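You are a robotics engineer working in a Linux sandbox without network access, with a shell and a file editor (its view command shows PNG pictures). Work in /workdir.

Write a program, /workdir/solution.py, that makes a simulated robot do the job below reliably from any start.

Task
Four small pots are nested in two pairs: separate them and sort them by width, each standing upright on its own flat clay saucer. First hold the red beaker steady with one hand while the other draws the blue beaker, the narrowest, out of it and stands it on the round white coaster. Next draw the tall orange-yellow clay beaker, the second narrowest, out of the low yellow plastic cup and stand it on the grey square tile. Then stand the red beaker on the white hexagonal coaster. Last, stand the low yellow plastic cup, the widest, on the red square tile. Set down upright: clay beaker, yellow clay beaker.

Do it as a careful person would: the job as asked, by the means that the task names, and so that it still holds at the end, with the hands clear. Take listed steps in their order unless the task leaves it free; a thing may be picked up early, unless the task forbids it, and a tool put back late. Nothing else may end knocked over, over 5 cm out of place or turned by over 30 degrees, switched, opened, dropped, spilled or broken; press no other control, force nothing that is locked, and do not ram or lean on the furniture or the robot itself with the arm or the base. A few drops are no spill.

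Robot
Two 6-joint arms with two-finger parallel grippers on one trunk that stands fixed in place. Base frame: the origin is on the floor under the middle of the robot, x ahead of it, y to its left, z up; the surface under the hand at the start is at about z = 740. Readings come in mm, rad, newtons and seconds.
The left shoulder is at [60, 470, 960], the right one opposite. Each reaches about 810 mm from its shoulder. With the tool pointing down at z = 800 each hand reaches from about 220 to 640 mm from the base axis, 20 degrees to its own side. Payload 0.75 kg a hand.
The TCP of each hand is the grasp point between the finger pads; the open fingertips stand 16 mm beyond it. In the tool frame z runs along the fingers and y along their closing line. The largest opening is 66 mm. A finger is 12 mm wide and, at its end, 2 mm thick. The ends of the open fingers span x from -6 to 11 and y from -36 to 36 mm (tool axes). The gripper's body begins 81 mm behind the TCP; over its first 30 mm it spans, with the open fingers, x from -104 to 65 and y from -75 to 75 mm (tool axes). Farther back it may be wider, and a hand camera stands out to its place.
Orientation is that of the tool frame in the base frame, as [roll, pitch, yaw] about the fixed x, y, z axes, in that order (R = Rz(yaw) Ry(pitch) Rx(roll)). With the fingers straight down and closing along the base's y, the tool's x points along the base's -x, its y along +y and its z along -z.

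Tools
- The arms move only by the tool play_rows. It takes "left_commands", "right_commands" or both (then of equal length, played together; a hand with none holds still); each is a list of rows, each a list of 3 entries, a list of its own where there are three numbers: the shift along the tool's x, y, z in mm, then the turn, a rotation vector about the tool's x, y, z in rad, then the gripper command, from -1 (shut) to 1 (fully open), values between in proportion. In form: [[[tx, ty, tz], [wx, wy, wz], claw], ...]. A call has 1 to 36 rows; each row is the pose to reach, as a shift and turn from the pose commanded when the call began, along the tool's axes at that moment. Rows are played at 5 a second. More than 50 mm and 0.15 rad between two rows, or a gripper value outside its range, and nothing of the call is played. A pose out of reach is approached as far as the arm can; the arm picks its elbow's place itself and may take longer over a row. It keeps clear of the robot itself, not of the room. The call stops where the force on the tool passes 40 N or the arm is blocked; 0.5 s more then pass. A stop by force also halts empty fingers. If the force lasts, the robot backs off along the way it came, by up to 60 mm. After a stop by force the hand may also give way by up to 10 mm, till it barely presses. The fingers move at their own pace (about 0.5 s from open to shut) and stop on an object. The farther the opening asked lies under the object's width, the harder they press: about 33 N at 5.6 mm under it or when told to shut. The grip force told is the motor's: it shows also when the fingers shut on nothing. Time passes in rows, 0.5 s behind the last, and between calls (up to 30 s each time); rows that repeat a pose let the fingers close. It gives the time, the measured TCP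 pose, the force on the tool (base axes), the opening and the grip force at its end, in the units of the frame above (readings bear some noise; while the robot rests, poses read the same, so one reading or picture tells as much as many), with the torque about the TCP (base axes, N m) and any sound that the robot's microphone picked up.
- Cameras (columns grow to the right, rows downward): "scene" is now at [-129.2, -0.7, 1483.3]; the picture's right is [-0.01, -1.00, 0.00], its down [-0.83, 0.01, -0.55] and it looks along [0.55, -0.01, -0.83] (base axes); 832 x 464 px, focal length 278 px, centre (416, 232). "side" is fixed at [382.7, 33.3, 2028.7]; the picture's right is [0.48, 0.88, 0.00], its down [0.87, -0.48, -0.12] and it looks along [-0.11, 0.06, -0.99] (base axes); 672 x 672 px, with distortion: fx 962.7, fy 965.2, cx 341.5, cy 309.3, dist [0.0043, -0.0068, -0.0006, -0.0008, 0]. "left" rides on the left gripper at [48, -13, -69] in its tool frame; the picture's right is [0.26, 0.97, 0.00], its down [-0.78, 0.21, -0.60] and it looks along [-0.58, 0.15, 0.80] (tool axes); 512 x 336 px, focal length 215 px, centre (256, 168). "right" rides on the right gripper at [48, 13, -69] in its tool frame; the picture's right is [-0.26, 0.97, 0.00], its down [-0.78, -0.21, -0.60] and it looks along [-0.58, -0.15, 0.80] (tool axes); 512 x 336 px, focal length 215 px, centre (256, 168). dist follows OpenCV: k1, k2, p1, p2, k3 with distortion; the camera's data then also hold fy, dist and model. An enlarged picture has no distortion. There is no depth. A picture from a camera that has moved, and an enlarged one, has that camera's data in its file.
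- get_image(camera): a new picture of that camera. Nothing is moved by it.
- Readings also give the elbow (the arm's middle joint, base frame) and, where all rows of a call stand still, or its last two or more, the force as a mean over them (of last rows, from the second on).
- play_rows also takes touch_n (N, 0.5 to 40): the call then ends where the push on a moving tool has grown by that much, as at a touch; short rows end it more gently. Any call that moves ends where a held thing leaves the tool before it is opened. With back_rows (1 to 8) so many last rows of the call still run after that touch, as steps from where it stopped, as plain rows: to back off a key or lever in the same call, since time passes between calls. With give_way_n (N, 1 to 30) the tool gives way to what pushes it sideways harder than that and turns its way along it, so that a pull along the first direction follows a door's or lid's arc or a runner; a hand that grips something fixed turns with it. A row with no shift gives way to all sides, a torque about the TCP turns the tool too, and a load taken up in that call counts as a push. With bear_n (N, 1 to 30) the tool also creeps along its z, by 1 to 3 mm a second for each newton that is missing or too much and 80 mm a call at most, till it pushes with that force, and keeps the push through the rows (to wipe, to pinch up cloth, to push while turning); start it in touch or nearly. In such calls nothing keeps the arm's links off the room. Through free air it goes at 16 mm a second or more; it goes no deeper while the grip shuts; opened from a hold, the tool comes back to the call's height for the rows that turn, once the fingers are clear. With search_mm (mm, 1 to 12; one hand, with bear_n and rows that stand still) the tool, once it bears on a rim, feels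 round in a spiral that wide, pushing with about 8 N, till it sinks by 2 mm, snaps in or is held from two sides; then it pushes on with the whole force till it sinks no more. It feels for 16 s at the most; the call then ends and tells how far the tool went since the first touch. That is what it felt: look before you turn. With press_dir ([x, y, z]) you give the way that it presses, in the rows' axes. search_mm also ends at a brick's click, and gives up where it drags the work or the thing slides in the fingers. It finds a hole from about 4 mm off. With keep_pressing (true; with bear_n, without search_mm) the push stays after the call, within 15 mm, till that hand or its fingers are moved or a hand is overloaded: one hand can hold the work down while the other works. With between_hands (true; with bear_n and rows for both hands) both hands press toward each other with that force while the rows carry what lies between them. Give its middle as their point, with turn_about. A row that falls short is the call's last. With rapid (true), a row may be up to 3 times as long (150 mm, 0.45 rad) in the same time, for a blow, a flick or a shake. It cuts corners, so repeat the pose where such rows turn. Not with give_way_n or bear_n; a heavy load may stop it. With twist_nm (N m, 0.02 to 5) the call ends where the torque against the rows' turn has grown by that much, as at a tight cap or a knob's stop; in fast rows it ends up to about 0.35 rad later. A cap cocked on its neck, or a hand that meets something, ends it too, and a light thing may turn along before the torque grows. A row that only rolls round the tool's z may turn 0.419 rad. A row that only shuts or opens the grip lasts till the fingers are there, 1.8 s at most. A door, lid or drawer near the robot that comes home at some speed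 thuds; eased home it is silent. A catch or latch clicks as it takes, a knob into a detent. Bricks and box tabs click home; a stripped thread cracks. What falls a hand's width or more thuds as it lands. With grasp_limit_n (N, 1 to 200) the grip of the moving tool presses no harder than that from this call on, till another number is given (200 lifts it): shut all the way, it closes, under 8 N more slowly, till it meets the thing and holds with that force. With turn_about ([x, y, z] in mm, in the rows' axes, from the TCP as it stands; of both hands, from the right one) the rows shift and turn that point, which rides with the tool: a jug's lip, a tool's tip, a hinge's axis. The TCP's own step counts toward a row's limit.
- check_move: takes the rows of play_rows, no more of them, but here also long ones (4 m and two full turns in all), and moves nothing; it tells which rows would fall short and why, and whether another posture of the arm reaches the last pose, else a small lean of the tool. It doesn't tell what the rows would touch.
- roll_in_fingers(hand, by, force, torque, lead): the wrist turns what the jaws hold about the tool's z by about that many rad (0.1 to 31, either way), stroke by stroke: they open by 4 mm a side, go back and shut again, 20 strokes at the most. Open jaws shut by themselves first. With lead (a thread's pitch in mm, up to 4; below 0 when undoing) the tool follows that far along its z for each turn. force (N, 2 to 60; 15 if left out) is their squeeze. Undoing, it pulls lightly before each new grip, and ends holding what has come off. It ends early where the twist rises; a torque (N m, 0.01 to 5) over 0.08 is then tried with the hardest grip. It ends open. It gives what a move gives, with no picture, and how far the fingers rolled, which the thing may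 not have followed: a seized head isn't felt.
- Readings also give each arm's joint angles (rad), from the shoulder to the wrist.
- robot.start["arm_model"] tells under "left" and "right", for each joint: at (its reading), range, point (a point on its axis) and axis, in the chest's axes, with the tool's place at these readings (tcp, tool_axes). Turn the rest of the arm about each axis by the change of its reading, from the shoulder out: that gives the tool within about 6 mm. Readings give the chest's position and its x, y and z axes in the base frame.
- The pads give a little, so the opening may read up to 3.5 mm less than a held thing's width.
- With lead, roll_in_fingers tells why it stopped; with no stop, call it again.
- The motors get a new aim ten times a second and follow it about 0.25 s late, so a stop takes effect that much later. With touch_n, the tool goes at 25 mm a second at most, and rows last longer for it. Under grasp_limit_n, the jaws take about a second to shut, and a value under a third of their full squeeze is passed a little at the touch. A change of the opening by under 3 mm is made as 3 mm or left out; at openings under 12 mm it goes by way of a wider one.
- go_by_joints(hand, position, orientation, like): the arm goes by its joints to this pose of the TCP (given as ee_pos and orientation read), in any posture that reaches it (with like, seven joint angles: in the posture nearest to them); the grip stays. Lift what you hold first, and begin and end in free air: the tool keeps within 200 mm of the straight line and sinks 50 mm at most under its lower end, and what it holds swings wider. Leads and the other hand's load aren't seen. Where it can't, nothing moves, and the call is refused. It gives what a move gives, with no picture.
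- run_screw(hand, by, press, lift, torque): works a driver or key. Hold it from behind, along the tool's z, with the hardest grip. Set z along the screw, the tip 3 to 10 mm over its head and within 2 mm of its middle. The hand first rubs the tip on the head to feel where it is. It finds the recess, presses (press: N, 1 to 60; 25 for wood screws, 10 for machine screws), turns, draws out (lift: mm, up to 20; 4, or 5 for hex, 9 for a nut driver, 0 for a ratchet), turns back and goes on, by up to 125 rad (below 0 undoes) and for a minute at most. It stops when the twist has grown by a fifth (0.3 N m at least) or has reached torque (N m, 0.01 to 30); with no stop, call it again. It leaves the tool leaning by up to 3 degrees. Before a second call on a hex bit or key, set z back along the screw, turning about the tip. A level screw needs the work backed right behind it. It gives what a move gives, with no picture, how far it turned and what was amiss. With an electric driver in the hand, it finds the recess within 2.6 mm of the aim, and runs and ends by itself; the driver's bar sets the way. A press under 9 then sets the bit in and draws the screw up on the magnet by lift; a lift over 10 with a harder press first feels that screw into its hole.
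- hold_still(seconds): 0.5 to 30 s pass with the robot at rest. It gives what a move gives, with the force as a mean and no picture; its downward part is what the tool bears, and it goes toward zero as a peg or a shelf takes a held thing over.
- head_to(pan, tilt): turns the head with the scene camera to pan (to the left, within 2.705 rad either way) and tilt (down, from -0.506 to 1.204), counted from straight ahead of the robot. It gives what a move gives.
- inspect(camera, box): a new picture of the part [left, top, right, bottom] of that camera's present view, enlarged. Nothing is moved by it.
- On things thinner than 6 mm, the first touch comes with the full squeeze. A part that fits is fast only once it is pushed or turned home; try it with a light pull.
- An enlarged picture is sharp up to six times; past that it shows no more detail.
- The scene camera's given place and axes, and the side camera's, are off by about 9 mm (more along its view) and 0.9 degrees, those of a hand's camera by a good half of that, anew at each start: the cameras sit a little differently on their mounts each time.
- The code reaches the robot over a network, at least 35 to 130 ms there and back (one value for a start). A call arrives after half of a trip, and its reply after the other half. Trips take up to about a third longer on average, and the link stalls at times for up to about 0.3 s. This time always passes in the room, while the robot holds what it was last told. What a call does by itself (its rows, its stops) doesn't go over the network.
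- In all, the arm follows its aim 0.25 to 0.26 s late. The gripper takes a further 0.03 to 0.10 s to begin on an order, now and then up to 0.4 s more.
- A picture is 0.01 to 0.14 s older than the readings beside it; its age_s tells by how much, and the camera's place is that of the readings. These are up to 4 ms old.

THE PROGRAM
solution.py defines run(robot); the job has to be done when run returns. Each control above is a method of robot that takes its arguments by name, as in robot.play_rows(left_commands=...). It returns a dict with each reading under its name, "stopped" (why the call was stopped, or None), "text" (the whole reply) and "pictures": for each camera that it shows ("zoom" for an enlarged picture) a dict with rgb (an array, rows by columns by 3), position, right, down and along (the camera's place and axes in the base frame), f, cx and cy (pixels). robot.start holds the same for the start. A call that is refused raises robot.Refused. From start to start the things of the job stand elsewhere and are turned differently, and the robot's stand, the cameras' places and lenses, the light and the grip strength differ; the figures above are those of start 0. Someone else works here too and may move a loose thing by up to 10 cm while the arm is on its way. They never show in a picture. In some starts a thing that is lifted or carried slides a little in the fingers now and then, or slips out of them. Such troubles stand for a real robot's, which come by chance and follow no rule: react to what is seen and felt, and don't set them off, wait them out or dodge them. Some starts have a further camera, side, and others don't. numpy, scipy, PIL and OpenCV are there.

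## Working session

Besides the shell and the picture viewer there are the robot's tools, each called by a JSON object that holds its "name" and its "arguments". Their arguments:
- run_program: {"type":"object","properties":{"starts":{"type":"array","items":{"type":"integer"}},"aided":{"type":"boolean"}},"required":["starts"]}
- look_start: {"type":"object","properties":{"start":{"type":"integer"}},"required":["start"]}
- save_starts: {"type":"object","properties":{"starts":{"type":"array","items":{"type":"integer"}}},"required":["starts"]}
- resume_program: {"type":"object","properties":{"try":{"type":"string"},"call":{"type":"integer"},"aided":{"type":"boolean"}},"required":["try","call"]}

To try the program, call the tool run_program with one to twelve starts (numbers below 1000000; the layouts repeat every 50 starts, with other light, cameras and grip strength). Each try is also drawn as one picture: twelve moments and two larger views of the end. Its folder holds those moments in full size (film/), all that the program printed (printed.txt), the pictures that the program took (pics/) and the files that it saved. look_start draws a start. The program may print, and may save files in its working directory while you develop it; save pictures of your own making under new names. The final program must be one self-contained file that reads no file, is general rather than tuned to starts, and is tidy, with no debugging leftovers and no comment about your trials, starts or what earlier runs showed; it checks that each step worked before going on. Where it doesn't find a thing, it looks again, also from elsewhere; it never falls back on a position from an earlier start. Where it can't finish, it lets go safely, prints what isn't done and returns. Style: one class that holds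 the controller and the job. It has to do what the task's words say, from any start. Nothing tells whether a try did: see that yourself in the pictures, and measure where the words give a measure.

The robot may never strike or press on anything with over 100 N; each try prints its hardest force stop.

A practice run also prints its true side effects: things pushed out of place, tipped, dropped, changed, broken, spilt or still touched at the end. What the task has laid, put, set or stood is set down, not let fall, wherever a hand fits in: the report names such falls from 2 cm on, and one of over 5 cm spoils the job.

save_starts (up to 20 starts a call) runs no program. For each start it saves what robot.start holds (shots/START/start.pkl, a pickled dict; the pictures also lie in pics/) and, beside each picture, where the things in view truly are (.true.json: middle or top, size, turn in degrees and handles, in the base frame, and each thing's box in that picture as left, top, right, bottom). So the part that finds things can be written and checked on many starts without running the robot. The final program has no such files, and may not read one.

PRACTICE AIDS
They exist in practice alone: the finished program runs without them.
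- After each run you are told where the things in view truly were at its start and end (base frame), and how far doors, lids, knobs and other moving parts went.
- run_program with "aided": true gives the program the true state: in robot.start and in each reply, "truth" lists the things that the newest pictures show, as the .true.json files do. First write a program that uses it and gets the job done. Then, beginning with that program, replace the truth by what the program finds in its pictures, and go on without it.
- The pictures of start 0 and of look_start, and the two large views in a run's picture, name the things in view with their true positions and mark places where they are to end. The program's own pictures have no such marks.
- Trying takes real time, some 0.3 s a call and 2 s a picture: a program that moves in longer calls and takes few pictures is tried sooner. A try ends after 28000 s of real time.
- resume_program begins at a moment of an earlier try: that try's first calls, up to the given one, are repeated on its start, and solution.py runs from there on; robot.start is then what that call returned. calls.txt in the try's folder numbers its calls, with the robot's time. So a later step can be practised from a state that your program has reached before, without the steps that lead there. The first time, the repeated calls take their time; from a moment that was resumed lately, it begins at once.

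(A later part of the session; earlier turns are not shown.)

```bash
cd /workdir && sed -n 900,1400p sorter.py
```

```text
                    point = np.array([x, 40 - side * aside, TRAVEL_HEIGHT + 40])
                    self.travel(hand, pointing(point, side * heading, 0.0))
                    self.search(read_colours(top_view([self.hand_view(hand)]), self.wood[hand]))
            self.park(hand)
        if self.missing():
            raise Trouble("could not find the " + " and the ".join(THINGS[name].label for name in self.missing()))

    def look(self, hand, name):
        """Views of a thing from a hand's camera and from the scene camera."""
        near = self.hand_view(hand)
        arm = self.arms[hand]
        if arm.load:
            self.poses[arm.load] = self.tool(hand) @ arm.grip
        return [near, self.read_scene(self.zoom(middle(name, self.poses[name]), 1650))]

    def hollowness(self, name, pose, views):
        """How clearly some views show a mouth, rather than a flat bottom, at the end of a pot taken for its top.

        On the camera's side of a mouth one looks deep into the pot, where it is dark.
        """
        def shade(shares):
            points = [end + share * radius(name) * turn(angle * axis) @ nearer
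                      for share in shares for angle in np.linspace(-0.8, 0.8, 9)]
            return np.median(sample(view.light, project(view, np.array(points)), np.nan))

        evidence, axis = 0.0, pose[:3, 2]
        for view, sign in product(views, (1, -1)):
            end = middle(name, pose) + sign * axis * height(name) / 2
            toward = unit(view.pose[:3, 3] - end)
            nearer, facing = unit(toward - axis * (axis @ toward)), sign * axis @ toward
            if facing > 0.35:
                contrast = np.nan_to_num(shade((-0.6, -0.7, -0.8)) - shade((0.3, 0.45, 0.6)) - 0.08)
                evidence += sign * facing * np.clip(contrast, -0.3, 0.3)
        return evidence

    def locate(self, name, views):
        """Find afresh how a pot stands or lies about where it was, from a hand's view and the scene camera's."""
        best, top_score = None, 0.6
        pixel = project(views[1], middle(name, self.poses[name]))
        for leans, weight in LEANS:
            for pose in self.attitudes(name, pixel, views[1], leans) if top_score < weight else []:
                result = self.fit_resting(name, pose, views)
                if result.shown > 0.3 and weight * result.support > top_score:
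                    best, top_score = result, weight * result.support
        if best is None:
            self.lose(name)
        self.adopt(name, best, views)
        hollowness = self.hollowness(name, best.pose, views) if best.pose[2, 2] < 0.5 else 1.0
        if abs(hollowness) < 0.03:
            raise Trouble(f"neither end of the {POTS[name].label} shows clearly")
        if hollowness < 0:
            self.poses[name] = best.pose @ make_pose(height(name) * UP, turn([np.pi, 0, 0]))
            self.track(name, views)

    def examine(self, name):
        """Take a close look at a pot, along its axis if it lies, so that one of its ends shows."""
        pose, looks = self.poses[name], []
        for hand, heading in product(SIDE, HEADINGS):
            ahead = about_z(heading)[:, 0]
            tool = pointing(middle(name, pose) * [1, 1, 0] - 110 * ahead + (BENCH + 115) * UP, heading, 0.0)
            cost = (max(self.strain(hand, tool), self.strain(hand, raised(tool))) + risk(self.gaps(body(tool), []))
                    + self.hiding(tool, pose[:3, 3]) + self.wariness(hand, tool)
                    + 10 * np.cross(ahead, pose[:3, 2])[2] ** 2)
            looks.append(Record(hand=hand, tool=tool, cost=cost))
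        best = min(looks, key=lambda look: look.cost)
        if best.cost == np.inf:
            raise Trouble(f"the {POTS[name].label} is out of reach")
        self.travel(best.hand, best.tool)
        self.locate(name, self.look(best.hand, name))
        self.park(best.hand)

    def upright(self, name):
        return self.poses[name][2, 2] > 0.96

    def nested(self, name):
        outer = POTS[name].outer
        return outer in self.poses and distance_to_pot(outer, self.poses[outer], self.poses[name][:3, 3]) < -2

    def unsorted(self):
        return [name for name in POTS if not self.is_sorted(name)]

    def is_sorted(self, name):
        saucer = POTS[name].saucer
        return (name not in self.lifted and {name, saucer} <= self.poses.keys() and self.upright(name)
                and not self.nested(name) and apart(self.poses[name], self.poses[saucer]) < 7)

    # ------------------------------------------------------------ planning

    def strain(self, hand, tool):
        """How awkward a pose is for an arm; infinite where it is out of reach."""
        arm = self.arms[hand]
        q = self.inverse(hand, tool) - self.bias(hand)
        stretch = np.linalg.norm(tool[:3, 3] - tool[:3, 2] * arm.hand - arm.shoulder) / (arm.upper + arm.forearm)
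        margin = np.minimum(q - arm.limits[:, 0], arm.limits[:, 1] - q).min()
        if stretch > 0.975 or margin < 0.035 or q[4] < 0.22:
            return np.inf
        excess = np.maximum([(stretch - 0.89) / 0.06, (0.15 - margin) / 0.1, (0.55 - q[4]) / 0.25], 0)
        return excess @ excess + 0.3 * q[3] ** 2 + 0.1 * q[5] ** 2

    def gaps(self, balls, spared):
        """The least gaps between some balls and each pot, the robot's stand, the back of the bench and its top."""
        points, sizes = balls[:, :3], balls[:, 3]
        back = max(self.poses[name][0, 3] for name in self.resting()) + 50
        gaps = [distance_to_pot(name, self.poses[name], points) - sizes
                for name in self.resting() if name in POTS and name not in spared]
        gaps += [np.maximum(points[:, 0] - STAND_FRONT, points[:, 2] - STAND_TOP) - sizes,
                 np.maximum(back - points[:, 0], points[:, 2] - CLUTTER_TOP) - sizes,
                 2.5 * (points[:, 2] - sizes - BENCH - SAUCER_HEIGHT)]
        return np.min(gaps, 1)

    def contents(self, name):
        """The pots that stand in a pot."""
        return [pot for pot in POTS if POTS[pot].outer == name and pot in self.poses and self.nested(pot)]

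    def hiding(self, tool, point):
        """How much a gripper is in the way of the scene camera's view of a point."""
        balls, toward = body(tool)[FINGER_BALLS:], self.scene.pose[:3, 3] - point
        aside = np.linalg.norm(np.cross(balls[:, :3] - point, toward), axis=1) / np.linalg.norm(toward)
        return np.clip(1 - (aside - balls[:, 3]).min() / 50, 0, 1.5)

    def wariness(self, hand, tool):
        """How much a tool pose is like those at which troubles have kept coming."""
        return sum(4 * max(1 - np.linalg.norm(turn_between(tools[hand], tool)) / 0.7, 0)
                   for tools in self.setbacks[1:] if apart(tools[hand], tool) < 120)

    def parking(self, hand):
        return pointing(np.array([330, -430 * SIDE[hand], BENCH + 250]), 0.3 * SIDE[hand], 0.0)

    def stance(self, hand, pose, grip, spared, lift=LIFT):
        """One way for a hand to be at a pot that has a given pose, with its cost; None where that can't be done."""
        tool = pose @ np.linalg.inv(grip)
        if self.strain(hand, tool) == np.inf:
            return None
        standoff = tool @ make_pose(-STANDOFF * UP)
        above = raised(standoff)
        route = [tool, standoff, shifted(tool, lift * UP), blend(standoff, above, 0.5), above]
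        way_in = self.between(hand, self.parking(hand), above, (0.4, 0.6, 0.8))
        balls = np.concatenate([body(step) for step in route])
        cost = (max(self.strain(hand, step) for step in route + way_in) + risk(self.gaps(balls, spared))
                + self.hiding(tool, pose[:3, 3]) + self.wariness(hand, tool))
        if cost == np.inf:
            return None
        roll = self.inverse(hand, tool)[3]
        return Record(hand=hand, pose=pose, grip=grip, tool=tool, roll=roll, balls=balls, cost=cost)

    def stances(self, hand, name, pose, tilt, spared, lift=LIFT):
        """The ways for a hand to be at a pot, with the fingers leaning by `tilt` from the pot's axis."""
        pads = POTS[name].grips[int(self.nested(name))] * UP
        grips = [np.linalg.inv(pointing(pads, heading, tilt)) for heading in HEADINGS]
        stances = [self.stance(hand, pose, grip, spared, lift) for grip in grips]
        return [stance for stance in stances if stance]

    def occupied(self, name, goal, spared):
        """Whether another pot is in the way of one that is to have a given pose."""
        return any(distance_to_pot(pot, self.poses[pot], middle(name, goal)) < radius(name) + 4
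                   for pot in self.resting() if pot in POTS and pot not in spared)

    def plan(self, name, goal):
        """The best way to bring a pot to a goal pose: stances for taking it, for leaving it and for the other hand.

        The other hand holds the red beaker while the blue one is drawn out of it. With no way, the cost is infinite.
        """
        def costs(stances, hold):
            return np.array([stance.cost + (clash(stance.balls, holder) if hold else 0) for stance in stances])

        def swing(take, leave):
            return 0.7 * np.sum(turn_between(take.tool, leave.tool) ** 2) + 3 * (abs(take.roll - leave.roll) > 2.5)

        best, outer, carried = Record(cost=np.inf), POTS[name].outer, [name] + self.contents(name)
        group = carried + [outer] if self.nested(name) else carried
        if self.occupied(name, goal, carried):
            return best
        for hand, other in (SIDE, reversed(SIDE)):
            holds = [None]
            if name == "blue" and self.nested(name):
                holds = [hold for tilt in TILTS[-4:]
                         for hold in self.stances(other, outer, self.poses[outer], tilt, group, 0)]
            for tilt in TILTS if self.upright(name) else LYING_TILTS:
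                takes = self.stances(hand, name, self.poses[name], tilt, group)
                leaves = self.stances(hand, name, goal, tilt, carried) if takes else []
                swings = np.array([[swing(take, leave) for leave in leaves] for take in takes])
                for hold in holds if leaves else []:
                    holder = hold and body(hold.tool, 2 * radius(outer))
                    total = (costs(takes, hold)[:, None] + costs(leaves, hold) + swings
                             + (hold.cost if hold else 0) + 4 * (abs(tilt) - EASY_TILT) ** 2)
                    i, j = np.unravel_index(total.argmin(), total.shape)
                    if total[i, j] < best.cost:
                        best = Record(cost=total[i, j], name=name, take=takes[i], leave=leaves[j], hold=hold)
        return best

    def goal(self, name):
        return make_pose(self.poses[POTS[name].saucer][:3, 3] + SAUCER_HEIGHT * UP)

    def free_spots(self, near):
        """Places on the bare bench with room for a pot and the fingers, the closest to a point first."""
        bare = morph(self.bench.wood, cv2.MORPH_CLOSE, 15)
        bare = cv2.distanceTransform(bare.astype(np.uint8), cv2.DIST_L2, 3) > 36
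        spots = on_level(self.bench, pixel_grid(bare.shape)[::10, ::10][bare[::10, ::10]], BENCH)
        things = np.array([self.poses[name][:3, 3] for name in self.resting()])
        room = np.linalg.norm(spots[:, None, :2] - things[:, :2], axis=2).min(1)
        spots, chosen = spots[(room > 85) & (spots[:, 0] < things[:, 0].max())], []
        for spot in spots[np.argsort(np.linalg.norm(spots - near, axis=1))]:
            if all(np.linalg.norm(spot - other) > 50 for other in chosen):
                chosen.append(spot)
        return chosen[:6]

    def detour(self, name, limit):
        """A plan that brings a pot, or one that is in its way, to a free place so that it can be sorted afterwards.

        Both steps have to cost less than a limit. A pot that lies may also be laid down again, across the bench.
        """
        before, spots = dict(self.poses), self.free_spots(MIDDLE)
        for mover in sorted(POTS, key=lambda pot: apart(before[pot], before[name])):
            goals = [make_pose(spot) for spot in spots if mover == name or self.upright(mover)]
            if mover == name and not self.upright(name):
                goals += [make_pose(spot + [0, -side * height(name) / 2, radius(name)],
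                                    leaning(side * np.pi / 2, np.pi / 2)) for spot in spots for side in (-1, 1)]
            for goal in goals:
                plan = self.plan(mover, goal)
                if plan.cost < limit:
                    self.poses.update({pot: shifted(goal, UP * POTS[mover].floor) for pot in self.contents(mover)})
                    self.poses[mover] = goal
                    afterwards = self.plan(name, self.goal(name))
                    self.poses.update(before)
                    if afterwards.cost < limit:
                        return plan
        return None

    def best_stance(self, hand, goals):
        """The best stance for leaving the load at the first of some goal poses that allows one."""
        arm, other = self.arms[hand], self.other_gripper(hand)
        for goal in goals:
            if not self.occupied(arm.load, goal, []):
                stances = [self.stance(hand, goal @ make_pose(0, about_z(angle)), arm.grip, []) for angle in HEADINGS]
                costs = [stance.cost + clash(stance.balls, other) if stance else np.inf for stance in stances]
                if min(costs) < np.inf:
                    return stances[np.argmin(costs)]
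        raise Trouble(f"there is no room to put the {POTS[arm.load].label} down")

    def other_gripper(self, hand):
        other = next(other for other in SIDE if other != hand)
        return body(self.tool(other), self.readings[other + "_width"])

    # ------------------------------------------------------------ the job

    def watch(self, view):
        """Make sure that a view shows no bare wood where a pot should be."""
        for name in POTS.keys() & self.resting():
            pose = self.poses[name]
            result = self.fit_resting(name, pose, [view], 5.0)
            if result.shown > 0.5 and result.support < 0.25 and self.filled(name, pose, view, view.wood) > 0.1:
                self.lose(name)

    def lose(self, name):
        del self.poses[name]
        raise Trouble(f"the {THINGS[name].label} is no longer where it was")

    def confirm(self, hand, name):
        """Look at a pot again and correct its pose."""
        views = self.look(hand, name)
        for pot in [POTS[name].outer, name] if self.nested(name) else [name]:
            if not self.track(pot, views):
                self.lose(pot)
        self.watch(views[1])

    def grasp(self, name, stance):
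        """Bring the open fingers round a pot, looking again at every stage, and shut them."""
        def target(stage):
            return spun(self.poses[name], stance.pose) @ stage

        hand, tool = stance.hand, np.linalg.inv(stance.grip)
        standoff = tool @ make_pose(-STANDOFF * UP)
        entry = shifted(tool, -24 * unit(tool[:3, 2] * [1, 1, 0]))
        self.travel(hand, raised(target(standoff)))
        self.confirm(hand, name)
        for stage in (standoff, entry, tool):
            self.move(hand, target(stage), speed=60)
            self.settle(hand, target(stage))
            self.confirm(hand, name)
            self.settle(hand, target(stage))
        self.set_fingers(hand, 0)
        self.check_grip(hand, name)

    def holds(self, hand, name):
        return abs(self.readings[hand + "_width"] - 2 * radius(name) + 1.5) < 6

    def check_grip(self, hand, name):
        if not self.holds(hand, name):
            raise Trouble(f"the {POTS[name].label} is not in the fingers")

    def measure_load(self, hand, views):
        """Find how a pot sits in the fingers, where it may have slid down or swung round."""
        arm, tool = self.arms[hand], self.tool(hand)
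        self.check_grip(hand, arm.load)
        results, pads = [], place(tool, PAD)
        for drop, swing in product((0, 12, 22), (0, -0.25, 0.25, -0.5, 0.5)):
            pose = make_pose(pads - drop * UP, turn(swing * tool[:3, 1])) @ shifted(tool @ arm.grip, -pads)
            results.append(self.fit(arm.load, pose, views, [4, 4, 5, 0.08, 0.08, 0.08]))
            if results[0].support > 0.75:
                break
        best = max(results, key=lambda result: result.support * min(result.shown, 0.5) + 0.05 * (result is results[0]))
        if best.support > 0.55:
            self.adopt(arm.load, best, views)
            arm.grip = np.linalg.inv(self.tool(hand)) @ best.pose

    def lift(self, hand, name):
        """Raise a grasped pot, out of the one round it if there is one."""
        arm, outer = self.arms[hand], POTS[name].outer if self.nested(name) else None
        rise = height(outer) - POTS[outer].floor + 20 if outer else SAUCER_HEIGHT + CARRY_HEIGHT
        inner = self.contents(name)
        self.lifted.add(name)
        arm.load, arm.grip, arm.rescues = name, np.linalg.inv(self.tool(hand)) @ self.poses[name], 0
        self.measure_load(hand, self.look(hand, name))
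        for pot in inner:
            del self.poses[pot]
        self.move(hand, shifted(self.tool(hand), rise * UP), speed=40)
        views = self.look(hand, name)
        self.measure_load(hand, views)
        self.watch(views[1])

    def placing(self, hand, goal, gap, like):
        """The tool pose, closest to a given one, at which the load is a gap above a goal pose."""
        grip = self.arms[hand].grip
        return shifted(spun(goal, like @ grip), gap * UP) @ np.linalg.inv(grip)

    def is_clear(self, hand, tool):
        """Whether a hand and its load, even if that slides a little, have room at a tool pose."""
        arm = self.arms[hand]
        slide = 0.75 * max(height(arm.load) - place(np.linalg.inv(arm.grip), PAD)[2], 0)
        shell = place(tool @ arm.grip, np.vstack([surface(arm.load)[::4] - drop * UP for drop in (0, slide)]))
        balls = np.r_[body(tool), np.c_[shell, np.zeros(len(shell))]]
        return min(self.gaps(balls, []).min(), ball_gaps(balls, self.other_gripper(hand)).min()) > 11

    def way_out(self, hand, tool):
        """The first corner, if any, on the load's way to a tool pose.

        A pot that fell on the rim of the one it was drawn from would tip and roll, so it leaves away from the edge.
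        """
        name, start = self.arms[hand].load, self.tool(hand)
        outer = POTS[name].outer
        if outer not in self.poses or apart(self.poses[name], self.poses[outer]) > 15:
            return []
        ahead, aside = tool[:2, 3] - start[:2, 3]
        bearing, distance = np.arctan2(aside, ahead), radius(name) + radius(outer) + 12
        angles = sorted(np.radians(np.arange(-60, 61, 10)), key=lambda a: 3 * max(abs(a), 0.35) + abs(a - bearing))
        corners = [shifted(start, distance * about_z(angle)[:, 0]) for angle in angles]
        return [corner for corner in corners if self.strain(hand, corner) < 6 and self.is_clear(hand, corner)][:1]

    def carry(self, hand, tool):
        """Bring the load to a tool pose, no higher than is needed to clear the other pots and the other hand."""
        def lowest(step):
            poses = [shifted(step, UP * (level - step[2, 3])) for level in np.arange(low, TRAVEL_HEIGHT + 20, 4)]
            return next((pose for pose in poses if self.is_clear(hand, pose)), poses[-1])[2, 3]

        start = self.tool(hand)
        corners, low = [start, *self.way_out(hand, tool), tool], min(start[2, 3], tool[2, 3])
        steps = [start] + [step for pair in zip(corners, corners[1:]) for step in self.route(hand, *pair, 80)]
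        needs = np.array([max(lowest(step), step[2, 3] * (step is start)) for step in steps])
        index = np.arange(len(steps))
        levels = (needs - 10 * np.maximum(np.abs(index[:, None] - index) - 1, 0)).max(1)
        self.move(hand, *[shifted(step, UP * (level - step[2, 3])) for step, level in zip(steps, levels)], tool)

    def set_down(self, stance):
        """Carry the load to a stance and lower it in stages, over the middle of its saucer if it goes there."""
        hand, name, goal = stance.hand, self.arms[stance.hand].load, stance.pose
        saucer = POTS[name].saucer
        on_saucer = saucer in self.poses and apart(goal, self.poses[saucer]) < 10
        self.carry(hand, self.placing(hand, goal, CARRY_HEIGHT, stance.tool))
        for gap in (9, 4, -2):
            views = self.look(hand, name)
            self.measure_load(hand, views)
            if on_saucer and not self.track(saucer, views):
                self.move(hand, self.placing(hand, goal, CARRY_HEIGHT, self.tool(hand)), speed=40)
                self.lose(saucer)
            goal = self.goal(name) if on_saucer else goal
            tool = self.placing(hand, goal, gap, self.tool(hand))
            self.move(hand, tool, speed=30)
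            if gap > 0:
                self.settle(hand, tool)
        self.check_grip(hand, name)
        self.poses[name] = goal
        self.lifted.discard(name)
        self.let_go(hand)

    def let_go(self, hand):
        """Open the fingers and raise them clear of the pot."""
        if self.arms[hand].opening < OPEN:
            self.set_fingers(hand, OPEN)
        self.arms[hand].load = None
        if self.tool(hand)[2, 3] < BENCH + 90:
            self.move(hand, shifted(self.tool(hand), 45 * UP), speed=60)

    def advance(self, name):
        """Bring a pot to its saucer or, where that can't be done safely yet, make it possible."""
        plan = self.plan(name, self.goal(name))
        if plan.cost > RISKY:
            plan = self.detour(name, 0.75 * plan.cost) or plan
        if plan.cost == np.inf:
            raise Trouble(f"the {POTS[name].label} or its saucer is out of reach")
        if plan.hold:
            self.grasp(POTS[plan.name].outer, plan.hold)
            self.move(plan.hold.hand, shifted(self.tool(plan.hold.hand), -4 * UP))
        self.grasp(plan.name, plan.take)
        self.lift(plan.take.hand, plan.name)
        self.set_down(plan.leave)

    def rescue(self, hand):
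        """Set a load down after a trouble: on its saucer if it is its turn and that shows, else on a free place."""
        name = self.arms[hand].load
        self.arms[hand].rescues += 1
        self.bench = self.bench_view()
        self.search(self.bench)
        goals = [make_pose(spot) for spot in self.free_spots(self.tool(hand)[:3, 3])]
        if name == self.unsorted()[0] and POTS[name].saucer in self.poses:
            goals.insert(0, self.goal(name))
        self.set_down(self.best_stance(hand, goals))

    def clear_hands(self, giving_up=False):
        """Get both hands empty and out of the way. As a last resort, a load is lowered where it is."""
        for hand in sorted(SIDE, key=lambda hand: -self.tool(hand)[2, 3]):
            arm, tool = self.arms[hand], self.tool(hand)
            if arm.load and not self.holds(hand, arm.load):
                self.poses.pop(arm.load, None)
            elif arm.load and arm.rescues < 2 and not giving_up:
                self.rescue(hand)
            elif arm.load:
                with suppress(Trouble):
                    bottom = place(tool @ arm.grip, surface(arm.load))[:, 2].min()
                    self.move(hand, shifted(tool, UP * (BENCH + 3 - bottom)), speed=30)
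            self.let_go(hand)
            self.park(hand)

    def work(self):
        """Sort the pots in their order, with a fresh look at the whole bench after each step and each trouble."""
        for _ in range(ROUNDS):
            try:
                self.clear_hands()
                if not self.calibrated:
                    self.calibrate()
                self.survey()
                if not self.unsorted():
                    return
                name = self.unsorted()[0]
                if len(self.setbacks) > 1 or self.poses[name][2, 2] < STRAIGHT:
                    self.examine(name)
                self.advance(name)
                self.setbacks.clear()
            except (Trouble, self.robot.Refused) as trouble:
                print(trouble)
                self.setbacks.append({hand: self.tool(hand) for hand in SIDE})
                if len(self.setbacks) == PATIENCE:
                    break
        with suppress(Trouble, self.robot.Refused):
            self.clear_hands(giving_up=True)
        for name in self.unsorted():
            print(f"Not done: the {POTS[name].label} is not on the {SAUCERS[POTS[name].saucer].label}.")


def run(robot):
    PotSorter(robot).work()
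```

```bash
cd /workdir && sed -n 1,400p runs/025_start1027/log.txt | cut -c1-170 | awk 'NR>150' | head -170; cat summ.py
```

```text
[130 198s]     load orange shown 1.20 sup 0.96 err [ 3.9  0.7 -2.8] tilt 1.0/3 in hand [18.5 -0.1 52.6] foot z 756.3
[130 198s]   track grey True shown 1.10 sup 0.74 err [2.  0.9 0.5] tilt 0.0/0
[131 200s]   move right [ 290. -161.  807.] off [-0.2  0.7  0.4] 0.4 F [0.1, -1.1, -0.4]
[132 200s]   view right True [-0.   0.3  0.2]
[133 200s]     load orange shown 1.22 sup 0.94 err [ 3.8  0.5 -2.4] tilt 0.4/2 in hand [18.8 -0.3 52.6] foot z 751.7
[133 200s]   track grey True shown 1.12 sup 0.76 err [2.1 0.9 0.5] tilt 0.0/0
[134 202s]   move right [ 291. -161.  801.] off [-0.2 -1.  -0.1] 0.7 F [-4.7, -3.9, -0.8]
[135 204s]   fingers right 66.0 65.9 0.1
[136 206s]   move right [ 290. -162.  847.] off [-1.1  0.6 -1.8] 0.3 F [3.7, 4.4, -0.6]
[137 212s]   move right [ 333. -429.  997.] off [-1.6  0.3 -0.7] 0.3 F [-0.8, -0.9, -1.2]
[137 212s] SURVEY
[141 212s] update 
      red [323. 139. 740.] err [ 2.  -2.1 -0.5] tilt 0.0/0 
      yellow [322. -60. 740.] err [2.3 0.4 0.3] tilt 0.0/0 
      orange [ 291. -161.  747.] err [ 2.6  1.1 -0.1] tilt 0.0/0 
      blue [287. 249. 747.] err [ 2.2 -2.   0.3] tilt 0.0/0 
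      round [287. 250. 740.] err [ 0.7 -2.6  0.5] tilt 0.0/0 
      hexagon [434. 157. 740.] err [ 0.1 -2.1  0.5] tilt 0.0/0 
      tile [397. -12. 740.] err [ 1.4 -0.4  0.5] tilt 0.0/0 
      grey [ 292. -160.  740.] err [2.2 0.9 0.5] tilt 0.0/0
[141 212s] PLAN red 4.1 left h-20 t10 c1.7 > left h-20 t10 c1.8 
[141 212s] GRASP red
[142 218s]   move left [315. 142. 900.] off [-0.8  1.7 -2.4] 0.7 F [-1.9, 1.6, -2.4]
[143 218s]   view left True [ 0.9 -0.4  0.1]
[144 218s]   track red True shown 2.00 sup 0.97 err [ 2.  -2.3 -0.5] tilt 0.0/0
[145 221s]   move left [315. 142. 836.] off [ 1.8 -1.4  1.7] 0.2 F [3.7, -6.4, -0.6]
[146 223s]   settle left 1 off(tool) [ 0.2 -0.1 -1.3]
[147 223s]   view left True [-0.3 -0.2  0.6]
[148 223s]   track red False shown 1.47 sup 0.00 err [-37.  -94.3  -0.5] tilt 0.0/0
[148 223s] PRINT the red beaker is no longer where it was
[149 228s]   move left [333. 429. 997.] off [-0.9 -0.4 -2.7] 0.7 F [-2.7, 2.0, -4.7]
[149 228s] SURVEY
[153 228s] update 
      yellow [322. -60. 740.] err [2.4 0.2 0.3] tilt 0.0/0 
      orange [ 291. -161.  747.] err [ 2.7  1.  -0.1] tilt 0.0/0 
      blue [287. 248. 747.] err [ 2.3 -2.7  0.3] tilt 0.0/0 
      round [287. 250. 740.] err [ 0.8 -3.   0.5] tilt 0.0/0 
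      hexagon [434. 157. 740.] err [ 0.2 -2.4  0.5] tilt 0.0/0 
      tile [397. -13. 740.] err [ 1.5 -0.6  0.5] tilt 0.0/0 
      grey [ 292. -160.  740.] err [2.5 0.8 0.5] tilt 0.0/0 
      red [361. 230. 740.] err [ 1.3 -3.4 -0.5] tilt 0.0/0
[153 228s] PLAN red 6.5 left h-50 t10 c4.0 > left h-20 t10 c1.8 
[153 228s] GRASP red
[154 233s]   move left [356. 236. 900.] off [-0.5 -0.1  0.3] 0.3 F [-4.3, 2.0, -1.2]
[155 233s]   view left True [-0.4 -0.7 -0.4]
[156 233s]   track red True shown 2.00 sup 0.96 err [ 1.2 -3.  -0.5] tilt 0.0/0
[157 236s]   move left [356. 237. 836.] off [ 2.  -0.6  2.4] 0.3 F [1.1, -1.9, 0.2]
[158 238s]   settle left 1 off(tool) [-0.3 -0.5 -2.1]
[159 238s]   view left True [-0.4  0.3  0.1]
[160 238s]   track red True shown 1.67 sup 0.94 err [ 1.1 -2.9 -0.5] tilt 0.0/0
[161 241s]   move left [347. 247. 776.] off [ 3.8 -2.2  4. ] 1.0 F [2.6, -2.2, 4.3]
[164 245s]   settle left 3 off(tool) [ 0.4 -0.1 -2.9]
[165 245s]   view left True [-0.1 -0.5  0.6]
[166 245s]   track red True shown 1.43 sup 0.88 err [ 1.  -2.5 -0.5] tilt 0.0/0
[168 248s]   settle left 2 off(tool) [-0.6  0.3 -3. ]
[169 250s]   move left [362. 229. 776.] off [-11.8   8.7 -14.1] 3.8 F [-5.3, 5.6, 2.9]
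[171 253s]   settle left 2 off(tool) [-0.8 -0.   0.1]
[172 253s]   view left True [-0.7  0.1 -0.8]
[173 253s]   track red True shown 0.81 sup 0.90 err [ 0.8 -2.6 -0.5] tilt 0.0/0
[174 255s]   fingers left 0 52.5 33.3
[174 255s] LIFT left red
[175 255s]   view left True [ 0.2 -0.1 -0.2]
[176 255s]     load red shown 0.91 sup 0.91 err [ 1.4 -1.9 -1.8] tilt 0.2/0 in hand [ 8.1  0.6 36.9] foot z 738.7
[177 258s]   move left [362. 229. 811.] off [-0.7  0.7 -1.6] 0.4 F [-4.8, 4.9, -4.3]
[178 258s]   view left True [-0.2  0.3 -0.6]
[179 258s]     load red shown 1.06 sup 0.94 err [ 2.8 -1.8 -1.7] tilt 1.1/0 in hand [ 8.2  0.6 36.8] foot z 771.8
[179 258s] SET_DOWN
[180 262s]   move left [435. 156. 813.] off [ 0.9 -0.8  3.7] 0.3 F [-5.0, 4.8, -1.5]
[181 262s]   view left True [-0.8 -0.2  1. ]
[182 262s]     load red shown 1.02 sup 0.99 err [ 1.7 -1.5 -1.7] tilt 0.7/1 in hand [ 8.1  0.2 37. ] foot z 779.8
[182 262s]   track hexagon True shown 1.11 sup 1.00 err [ 0.1 -1.8  0.5] tilt 0.0/0
[183 265s]   move left [435. 156. 794.] off [-0.5  1.1 -4.4] 0.7 F [2.2, -2.0, -1.4]
[185 268s]   settle left 2 off(tool) [ 0.2  0.  -1.1]
[186 268s]   view left True [0.1 0.3 0.1]
[187 268s]     load red shown 0.91 sup 0.98 err [ 2.1 -1.3 -2.2] tilt 0.2/1 in hand [ 8.   0.3 37.1] foot z 757.3
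[187 268s]   track hexagon True shown 1.03 sup 0.97 err [-0.3 -1.8  0.5] tilt 0.0/0
[188 270s]   move left [435. 156. 789.] off [-1.   1.9 -1.3] 0.6 F [3.7, -3.2, -1.5]
[189 271s]   settle left 1 off(tool) [ 0.3 -0.   1.1]
[190 271s]   view left True [ 0.1 -0.5  0.3]
[191 271s]     load red shown 0.93 sup 0.99 err [ 2.  -1.2 -2. ] tilt 0.5/1 in hand [ 8.   0.3 37. ] foot z 750.5
[191 271s]   track hexagon True shown 1.01 sup 0.97 err [-0.4 -1.7  0.5] tilt 0.0/0
[192 273s]   move left [434. 156. 783.] off [ 0.3 -1.   0.9] 0.7 F [0.1, -0.1, -2.1]
[193 275s]   fingers left 66.0 65.5 0.1
[194 277s]   move left [436. 155. 830.] off [ 0.   0.7 -1.1] 0.4 F [0.2, -0.3, -2.8]
[195 279s]   move left [436. 156. 874.] off [-1.2 -0.3 -1.5] 0.4 F [2.4, -1.5, 0.2]
[196 284s]   move left [333. 429. 997.] off [-0.2  0.8 -1.1] 0.3 F [-0.1, 0.4, -0.9]
[196 284s] SURVEY
[200 284s] update 
      yellow [322. -60. 740.] err [2.1 0.4 0.3] tilt 0.0/0 
      orange [ 290. -161.  747.] err [ 2.4  1.  -0.1] tilt 0.0/0 
      blue [281. 258. 747.] err [ 2.1 -2.4  0.3] tilt 0.0/1 
      round [292. 245. 740.] err [ 1.1 -2.5  0.5] tilt 0.0/0 
      hexagon [434. 157. 740.] err [-0.3 -1.8  0.5] tilt 0.0/0 
      tile [397. -12. 740.] err [ 1.3 -0.3  0.5] tilt 0.0/0 
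      grey [ 292. -160.  740.] err [2.  0.9 0.5] tilt 0.0/0 
      red [434. 157. 747.] err [ 0.7 -1.3  0.5] tilt 0.0/0
[200 284s] PLAN blue 1.6 left h-110 t20 c0.8 > left h-110 t20 c0.7 
[200 284s] GRASP blue
[201 292s]   move left [288. 277. 900.] off [2.2 0.1 0.7] 0.5 F [-0.9, 0.9, -0.3]
[202 292s]   view left True [-0.  -0.6 -0.6]
[203 292s]   track blue True shown 1.42 sup 0.91 err [ 1.8 -2.2  0.3] tilt 0.0/1
[204 294s]   move left [288. 277. 857.] off [-0.  -0.5  1. ] 0.3 F [-2.9, -0.4, -1.8]
[205 294s]   view left True [ 0.3 -0.7  0.5]
[206 294s]   track blue True shown 1.56 sup 0.91 err [ 1.9 -2.1  0.3] tilt 0.0/1
[207 296s]   settle left 1 off(tool) [ 0.   0.3 -1.1]
[208 298s]   move left [289. 280. 801.] off [-1.5  0.4 -0.4] 0.8 F [-1.9, 1.2, -1.6]
[209 300s]   settle left 1 off(tool) [-0.1  0.3  0.5]
[210 300s]   view left True [-0.1 -0.7  1. ]
[211 300s]   track blue True shown 1.60 sup 0.92 err [ 1.8 -2.1  0.3] tilt 0.0/1
[212 302s]   move left [281. 258. 801.] off [-0.5  0.6 -0.4] 0.1 F [-1.3, 1.5, -1.0]
[213 302s]   view left True [-0.6  0.   0.1]
[214 302s]   track blue True shown 1.27 sup 0.97 err [ 2.  -2.2  0.3] tilt 0.0/1
[218 308s]   settle left 4 off(tool) [ 0.1  0.4 -0.2]
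[219 310s]   fingers left 0 42.9 33.0
[219 310s] LIFT left blue
[220 310s]   view left True [ 0.2 -0.1  0. ]
[221 310s]     load blue shown 0.82 sup 0.95 err [ 1.6 -2.3  0.4] tilt 2.4/1 in hand [19.5  1.2 50.2] foot z 747.1
[222 313s]   move left [281. 257. 836.] off [-1.3  1.  -2.6] 0.4 F [1.2, 0.0, -4.3]
[223 313s]   view left True [ 0.2 -0.  -0.1]
[224 313s]     load blue shown 1.03 sup 0.93 err [ 1.1 -1.7 -0.4] tilt 2.6/1 in hand [19.6  1.1 50.3] foot z 779.4
[224 313s] SET_DOWN
[225 315s]   move left [293. 243. 829.] off [0.4 0.4 0.8] 0.4 F [-5.0, 2.9, -2.6]
[226 315s]   view left True [ 0.2 -0.5  0.3]
[227 315s]     load blue shown 1.00 sup 0.94 err [ 1.9 -1.3 -0.4] tilt 0.4/2 in hand [19.7  1.3 50.1] foot z 776.3
[227 315s]   track round True shown 1.08 sup 1.00 err [ 1.1 -1.5  0.5] tilt 0.0/0
[228 318s]   move left [293. 244. 810.] off [ 1.1 -0.1  0.9] 0.2 F [-4.8, 3.0, -3.1]
[229 319s]   settle left 1 off(tool) [ 0.2  0.1 -1. ]
[230 319s]   view left True [-0.2 -0.2  0.2]
[231 319s]     load blue shown 0.86 sup 0.92 err [ 1.3 -1.2 -0.6] tilt 0.4/3 in hand [19.4  1.3 50.3] foot z 757.1
[231 319s]   track round True shown 1.11 sup 0.99 err [ 1.2 -1.4  0.5] tilt 0.0/0
[232 321s]   move left [293. 244. 805.] off [ 0.2 -1.4  0.9] 0.5 F [-1.6, -0.3, -1.1]
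[233 322s]   settle left 1 off(tool) [ 0.1 -0.4 -0.4]
[234 322s]   view left True [-0.2  0.  -0.1]
[235 322s]     load blue shown 0.85 sup 0.91 err [ 1.7 -1.7 -0.3] tilt 0.4/3 in hand [19.5  1.4 50.2] foot z 751.4
[235 322s]   track round True shown 1.14 sup 1.00 err [ 1.2 -1.4  0.5] tilt 0.0/0
[236 325s]   move left [293. 244. 799.] off [ 1.5 -0.8  2. ] 0.6 F [-0.6, 0.0, 2.8]
[237 326s]   fingers left 66.0 65.9 0.1
[238 328s]   move left [294. 243. 846.] off [-2.3  1.2 -3.7] 0.9 F [1.7, -2.9, -2.2]
[239 335s]   move left [333. 429. 997.] off [-1.5  0.9 -0.5] 0.1 F [-1.3, 1.6, -1.7]
[239 335s] SURVEY
[243 335s] update 
      yellow [322. -59. 740.] err [1.9 0.7 0.3] tilt 0.0/0 
      orange [ 290. -161.  747.] err [ 2.   1.1 -0.1] tilt 0.0/0 
      blue [294. 245. 747.] err [ 1.8 -1.8  0.3] tilt 0.0/0 
      round [292. 245. 740.] err [ 1.  -1.6  0.5] tilt 0.0/0 
      hexagon [434. 158. 740.] err [-0.3 -1.3  0.5] tilt 0.0/0 
      tile [397. -12. 740.] err [1.2 0.1 0.5] tilt 0.0/0 
      grey [ 292. -160.  740.] err [1.6 1.1 0.5] tilt 0.0/0 
      red [434. 157. 747.] err [ 0.8 -0.7  0.5] tilt 0.0/0
[243 335s] PLAN yellow 5.1 left h-40 t20 c3.3 > left h-30 t20 c1.7 
[243 335s] GRASP yellow
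[244 342s]   move left [306. -46. 900.] off [ 2.7 -0.1 -3.8] 1.0 F [-2.8, 4.3, -3.7]
[245 342s]   view left True [0.4 0.2 1.7]
[246 342s]   track yellow True shown 1.69 sup 1.00 err [ 1.5 -0.   0.3] tilt 0.0/0
[247 346s]   move left [306. -47. 826.] off [ 1.  -1.2  1.5] 0.6 F [0.8, -6.1, -0.8]
[248 347s]   settle left 1 off(tool) [ 0.8 -0.6 -0.9]
[249 347s]   view left True [-0.   0.   0.7]
[250 347s]   track yellow True shown 1.23 sup 1.00 err [ 1.2 -0.4  0.3] tilt 0.0/0
[251 350s]   move left [303. -45. 770.] off [ 0.4 -0.  -0.8] 0.1 F [3.0, -9.3, -2.4]
[252 350s]   view left True [-0.  -0.3  0.9]
[253 350s]   track yellow True shown 1.00 sup 0.93 err [ 1.4 -0.5  0.3] tilt 0.0/0
[254 352s]   move left [322. -61. 770.] off [ 0.3  1.3 -0.7] 0.4 F [-1.7, 5.5, -0.7]
[255 353s]   settle left 1 off(tool) [0.3 0.5 0. ]
[256 353s]   view left True [-0.  -0.1  0.4]
[257 353s]   track yellow True shown 0.82 sup 1.00 err [ 1.3 -0.6  0.3] tilt 0.0/0
[258 356s]   fingers left 0 58.8 33.2
[258 356s] LIFT left yellow
[259 356s]   view left True [-0.1 -0.1  0.1]
[260 356s]     load yellow shown 0.80 sup 0.99 err [ 1.6 -0.9  0.1] tilt 1.0/0 in hand [11.  -0.1 27.4] foot z 740.9
[261 358s]   move left [322. -62. 805.] off [-0.4  0.3 -1.2] 0.2 F [-1.7, 4.8, -1.8]
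import sys,glob,re,pickle,numpy as np
exec(open('devtail.py').read().split('np.set_print')[0].split('traceback\n')[1])
G={'blue':'round','orange':'grey','red':'hexagon','yellow':'tile'}
for d in sorted(glob.glob(f'runs/{sys.argv[1]}_*'),key=lambda d:int(d.split('start')[1])):
    L=open(d+'/log.txt').read().split('\n'); st,calls=pickle.load(open(d+'/log.pkl','rb'))
    T={}; ev=[]
    for k,(n,kw,r) in enumerate([('',{},st)]+calls):
        if isinstance(r,str): ev.append(f'{k}:REFUSED {r[:60]}'); continue
        if r.get('stopped'): ev.append(f"{k}:STOP {r['stopped'][:70]}")
        for t in r.get('truth') or []:
            for a,b in NM.items():
                if b==t['name']:
                    if a in T and (a not in G or min(last[h+'_width'] for h in ('left','right'))>64) and np.linalg.norm(np.subtract(t['centre'],T[a]['centre']))>6: ev.append(f"{k}:{a} moved {np.subtract(t['centre'],T[a]['centre']).round()}")
                    if a in G and t.get('tilt',0)>8 and abs(T.get(a,{}).get('tilt',0)-t['tilt'])>5: ev.append(f"{k}:{a} tilt {t['tilt']}")
                    T[a]=t
        if 'left_width' in r: last=r
    res=[f"{np.linalg.norm(np.subtract(T[a]['centre'],T[b]['centre'])[:2]):.0f}"+(f"(t{T[a]['tilt']})" if T[a].get('tilt',0)>3 else '') for a,b in G.items()] if T else ''
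    sup=[float(m.group(1)) for l in L for m in [re.search(r'shown (?:0\.[2-9]|[1-9]\.)\d+ sup ([\d.]+)',l)] if m and 'False' not in l]
    print(d[5:],len(calls),'off',*res,'nomatch',sum('view' in l and 'False' in l for l in L),'sup',np.sort(sup)[:2],'settle6',sum(bool(re.search(r'settle \w+ 6',l)) for l in L))
    for l in L:
        if 'PRINT' in l: ev.append(l[:120])
    for x in ev: print('     ',x)
```

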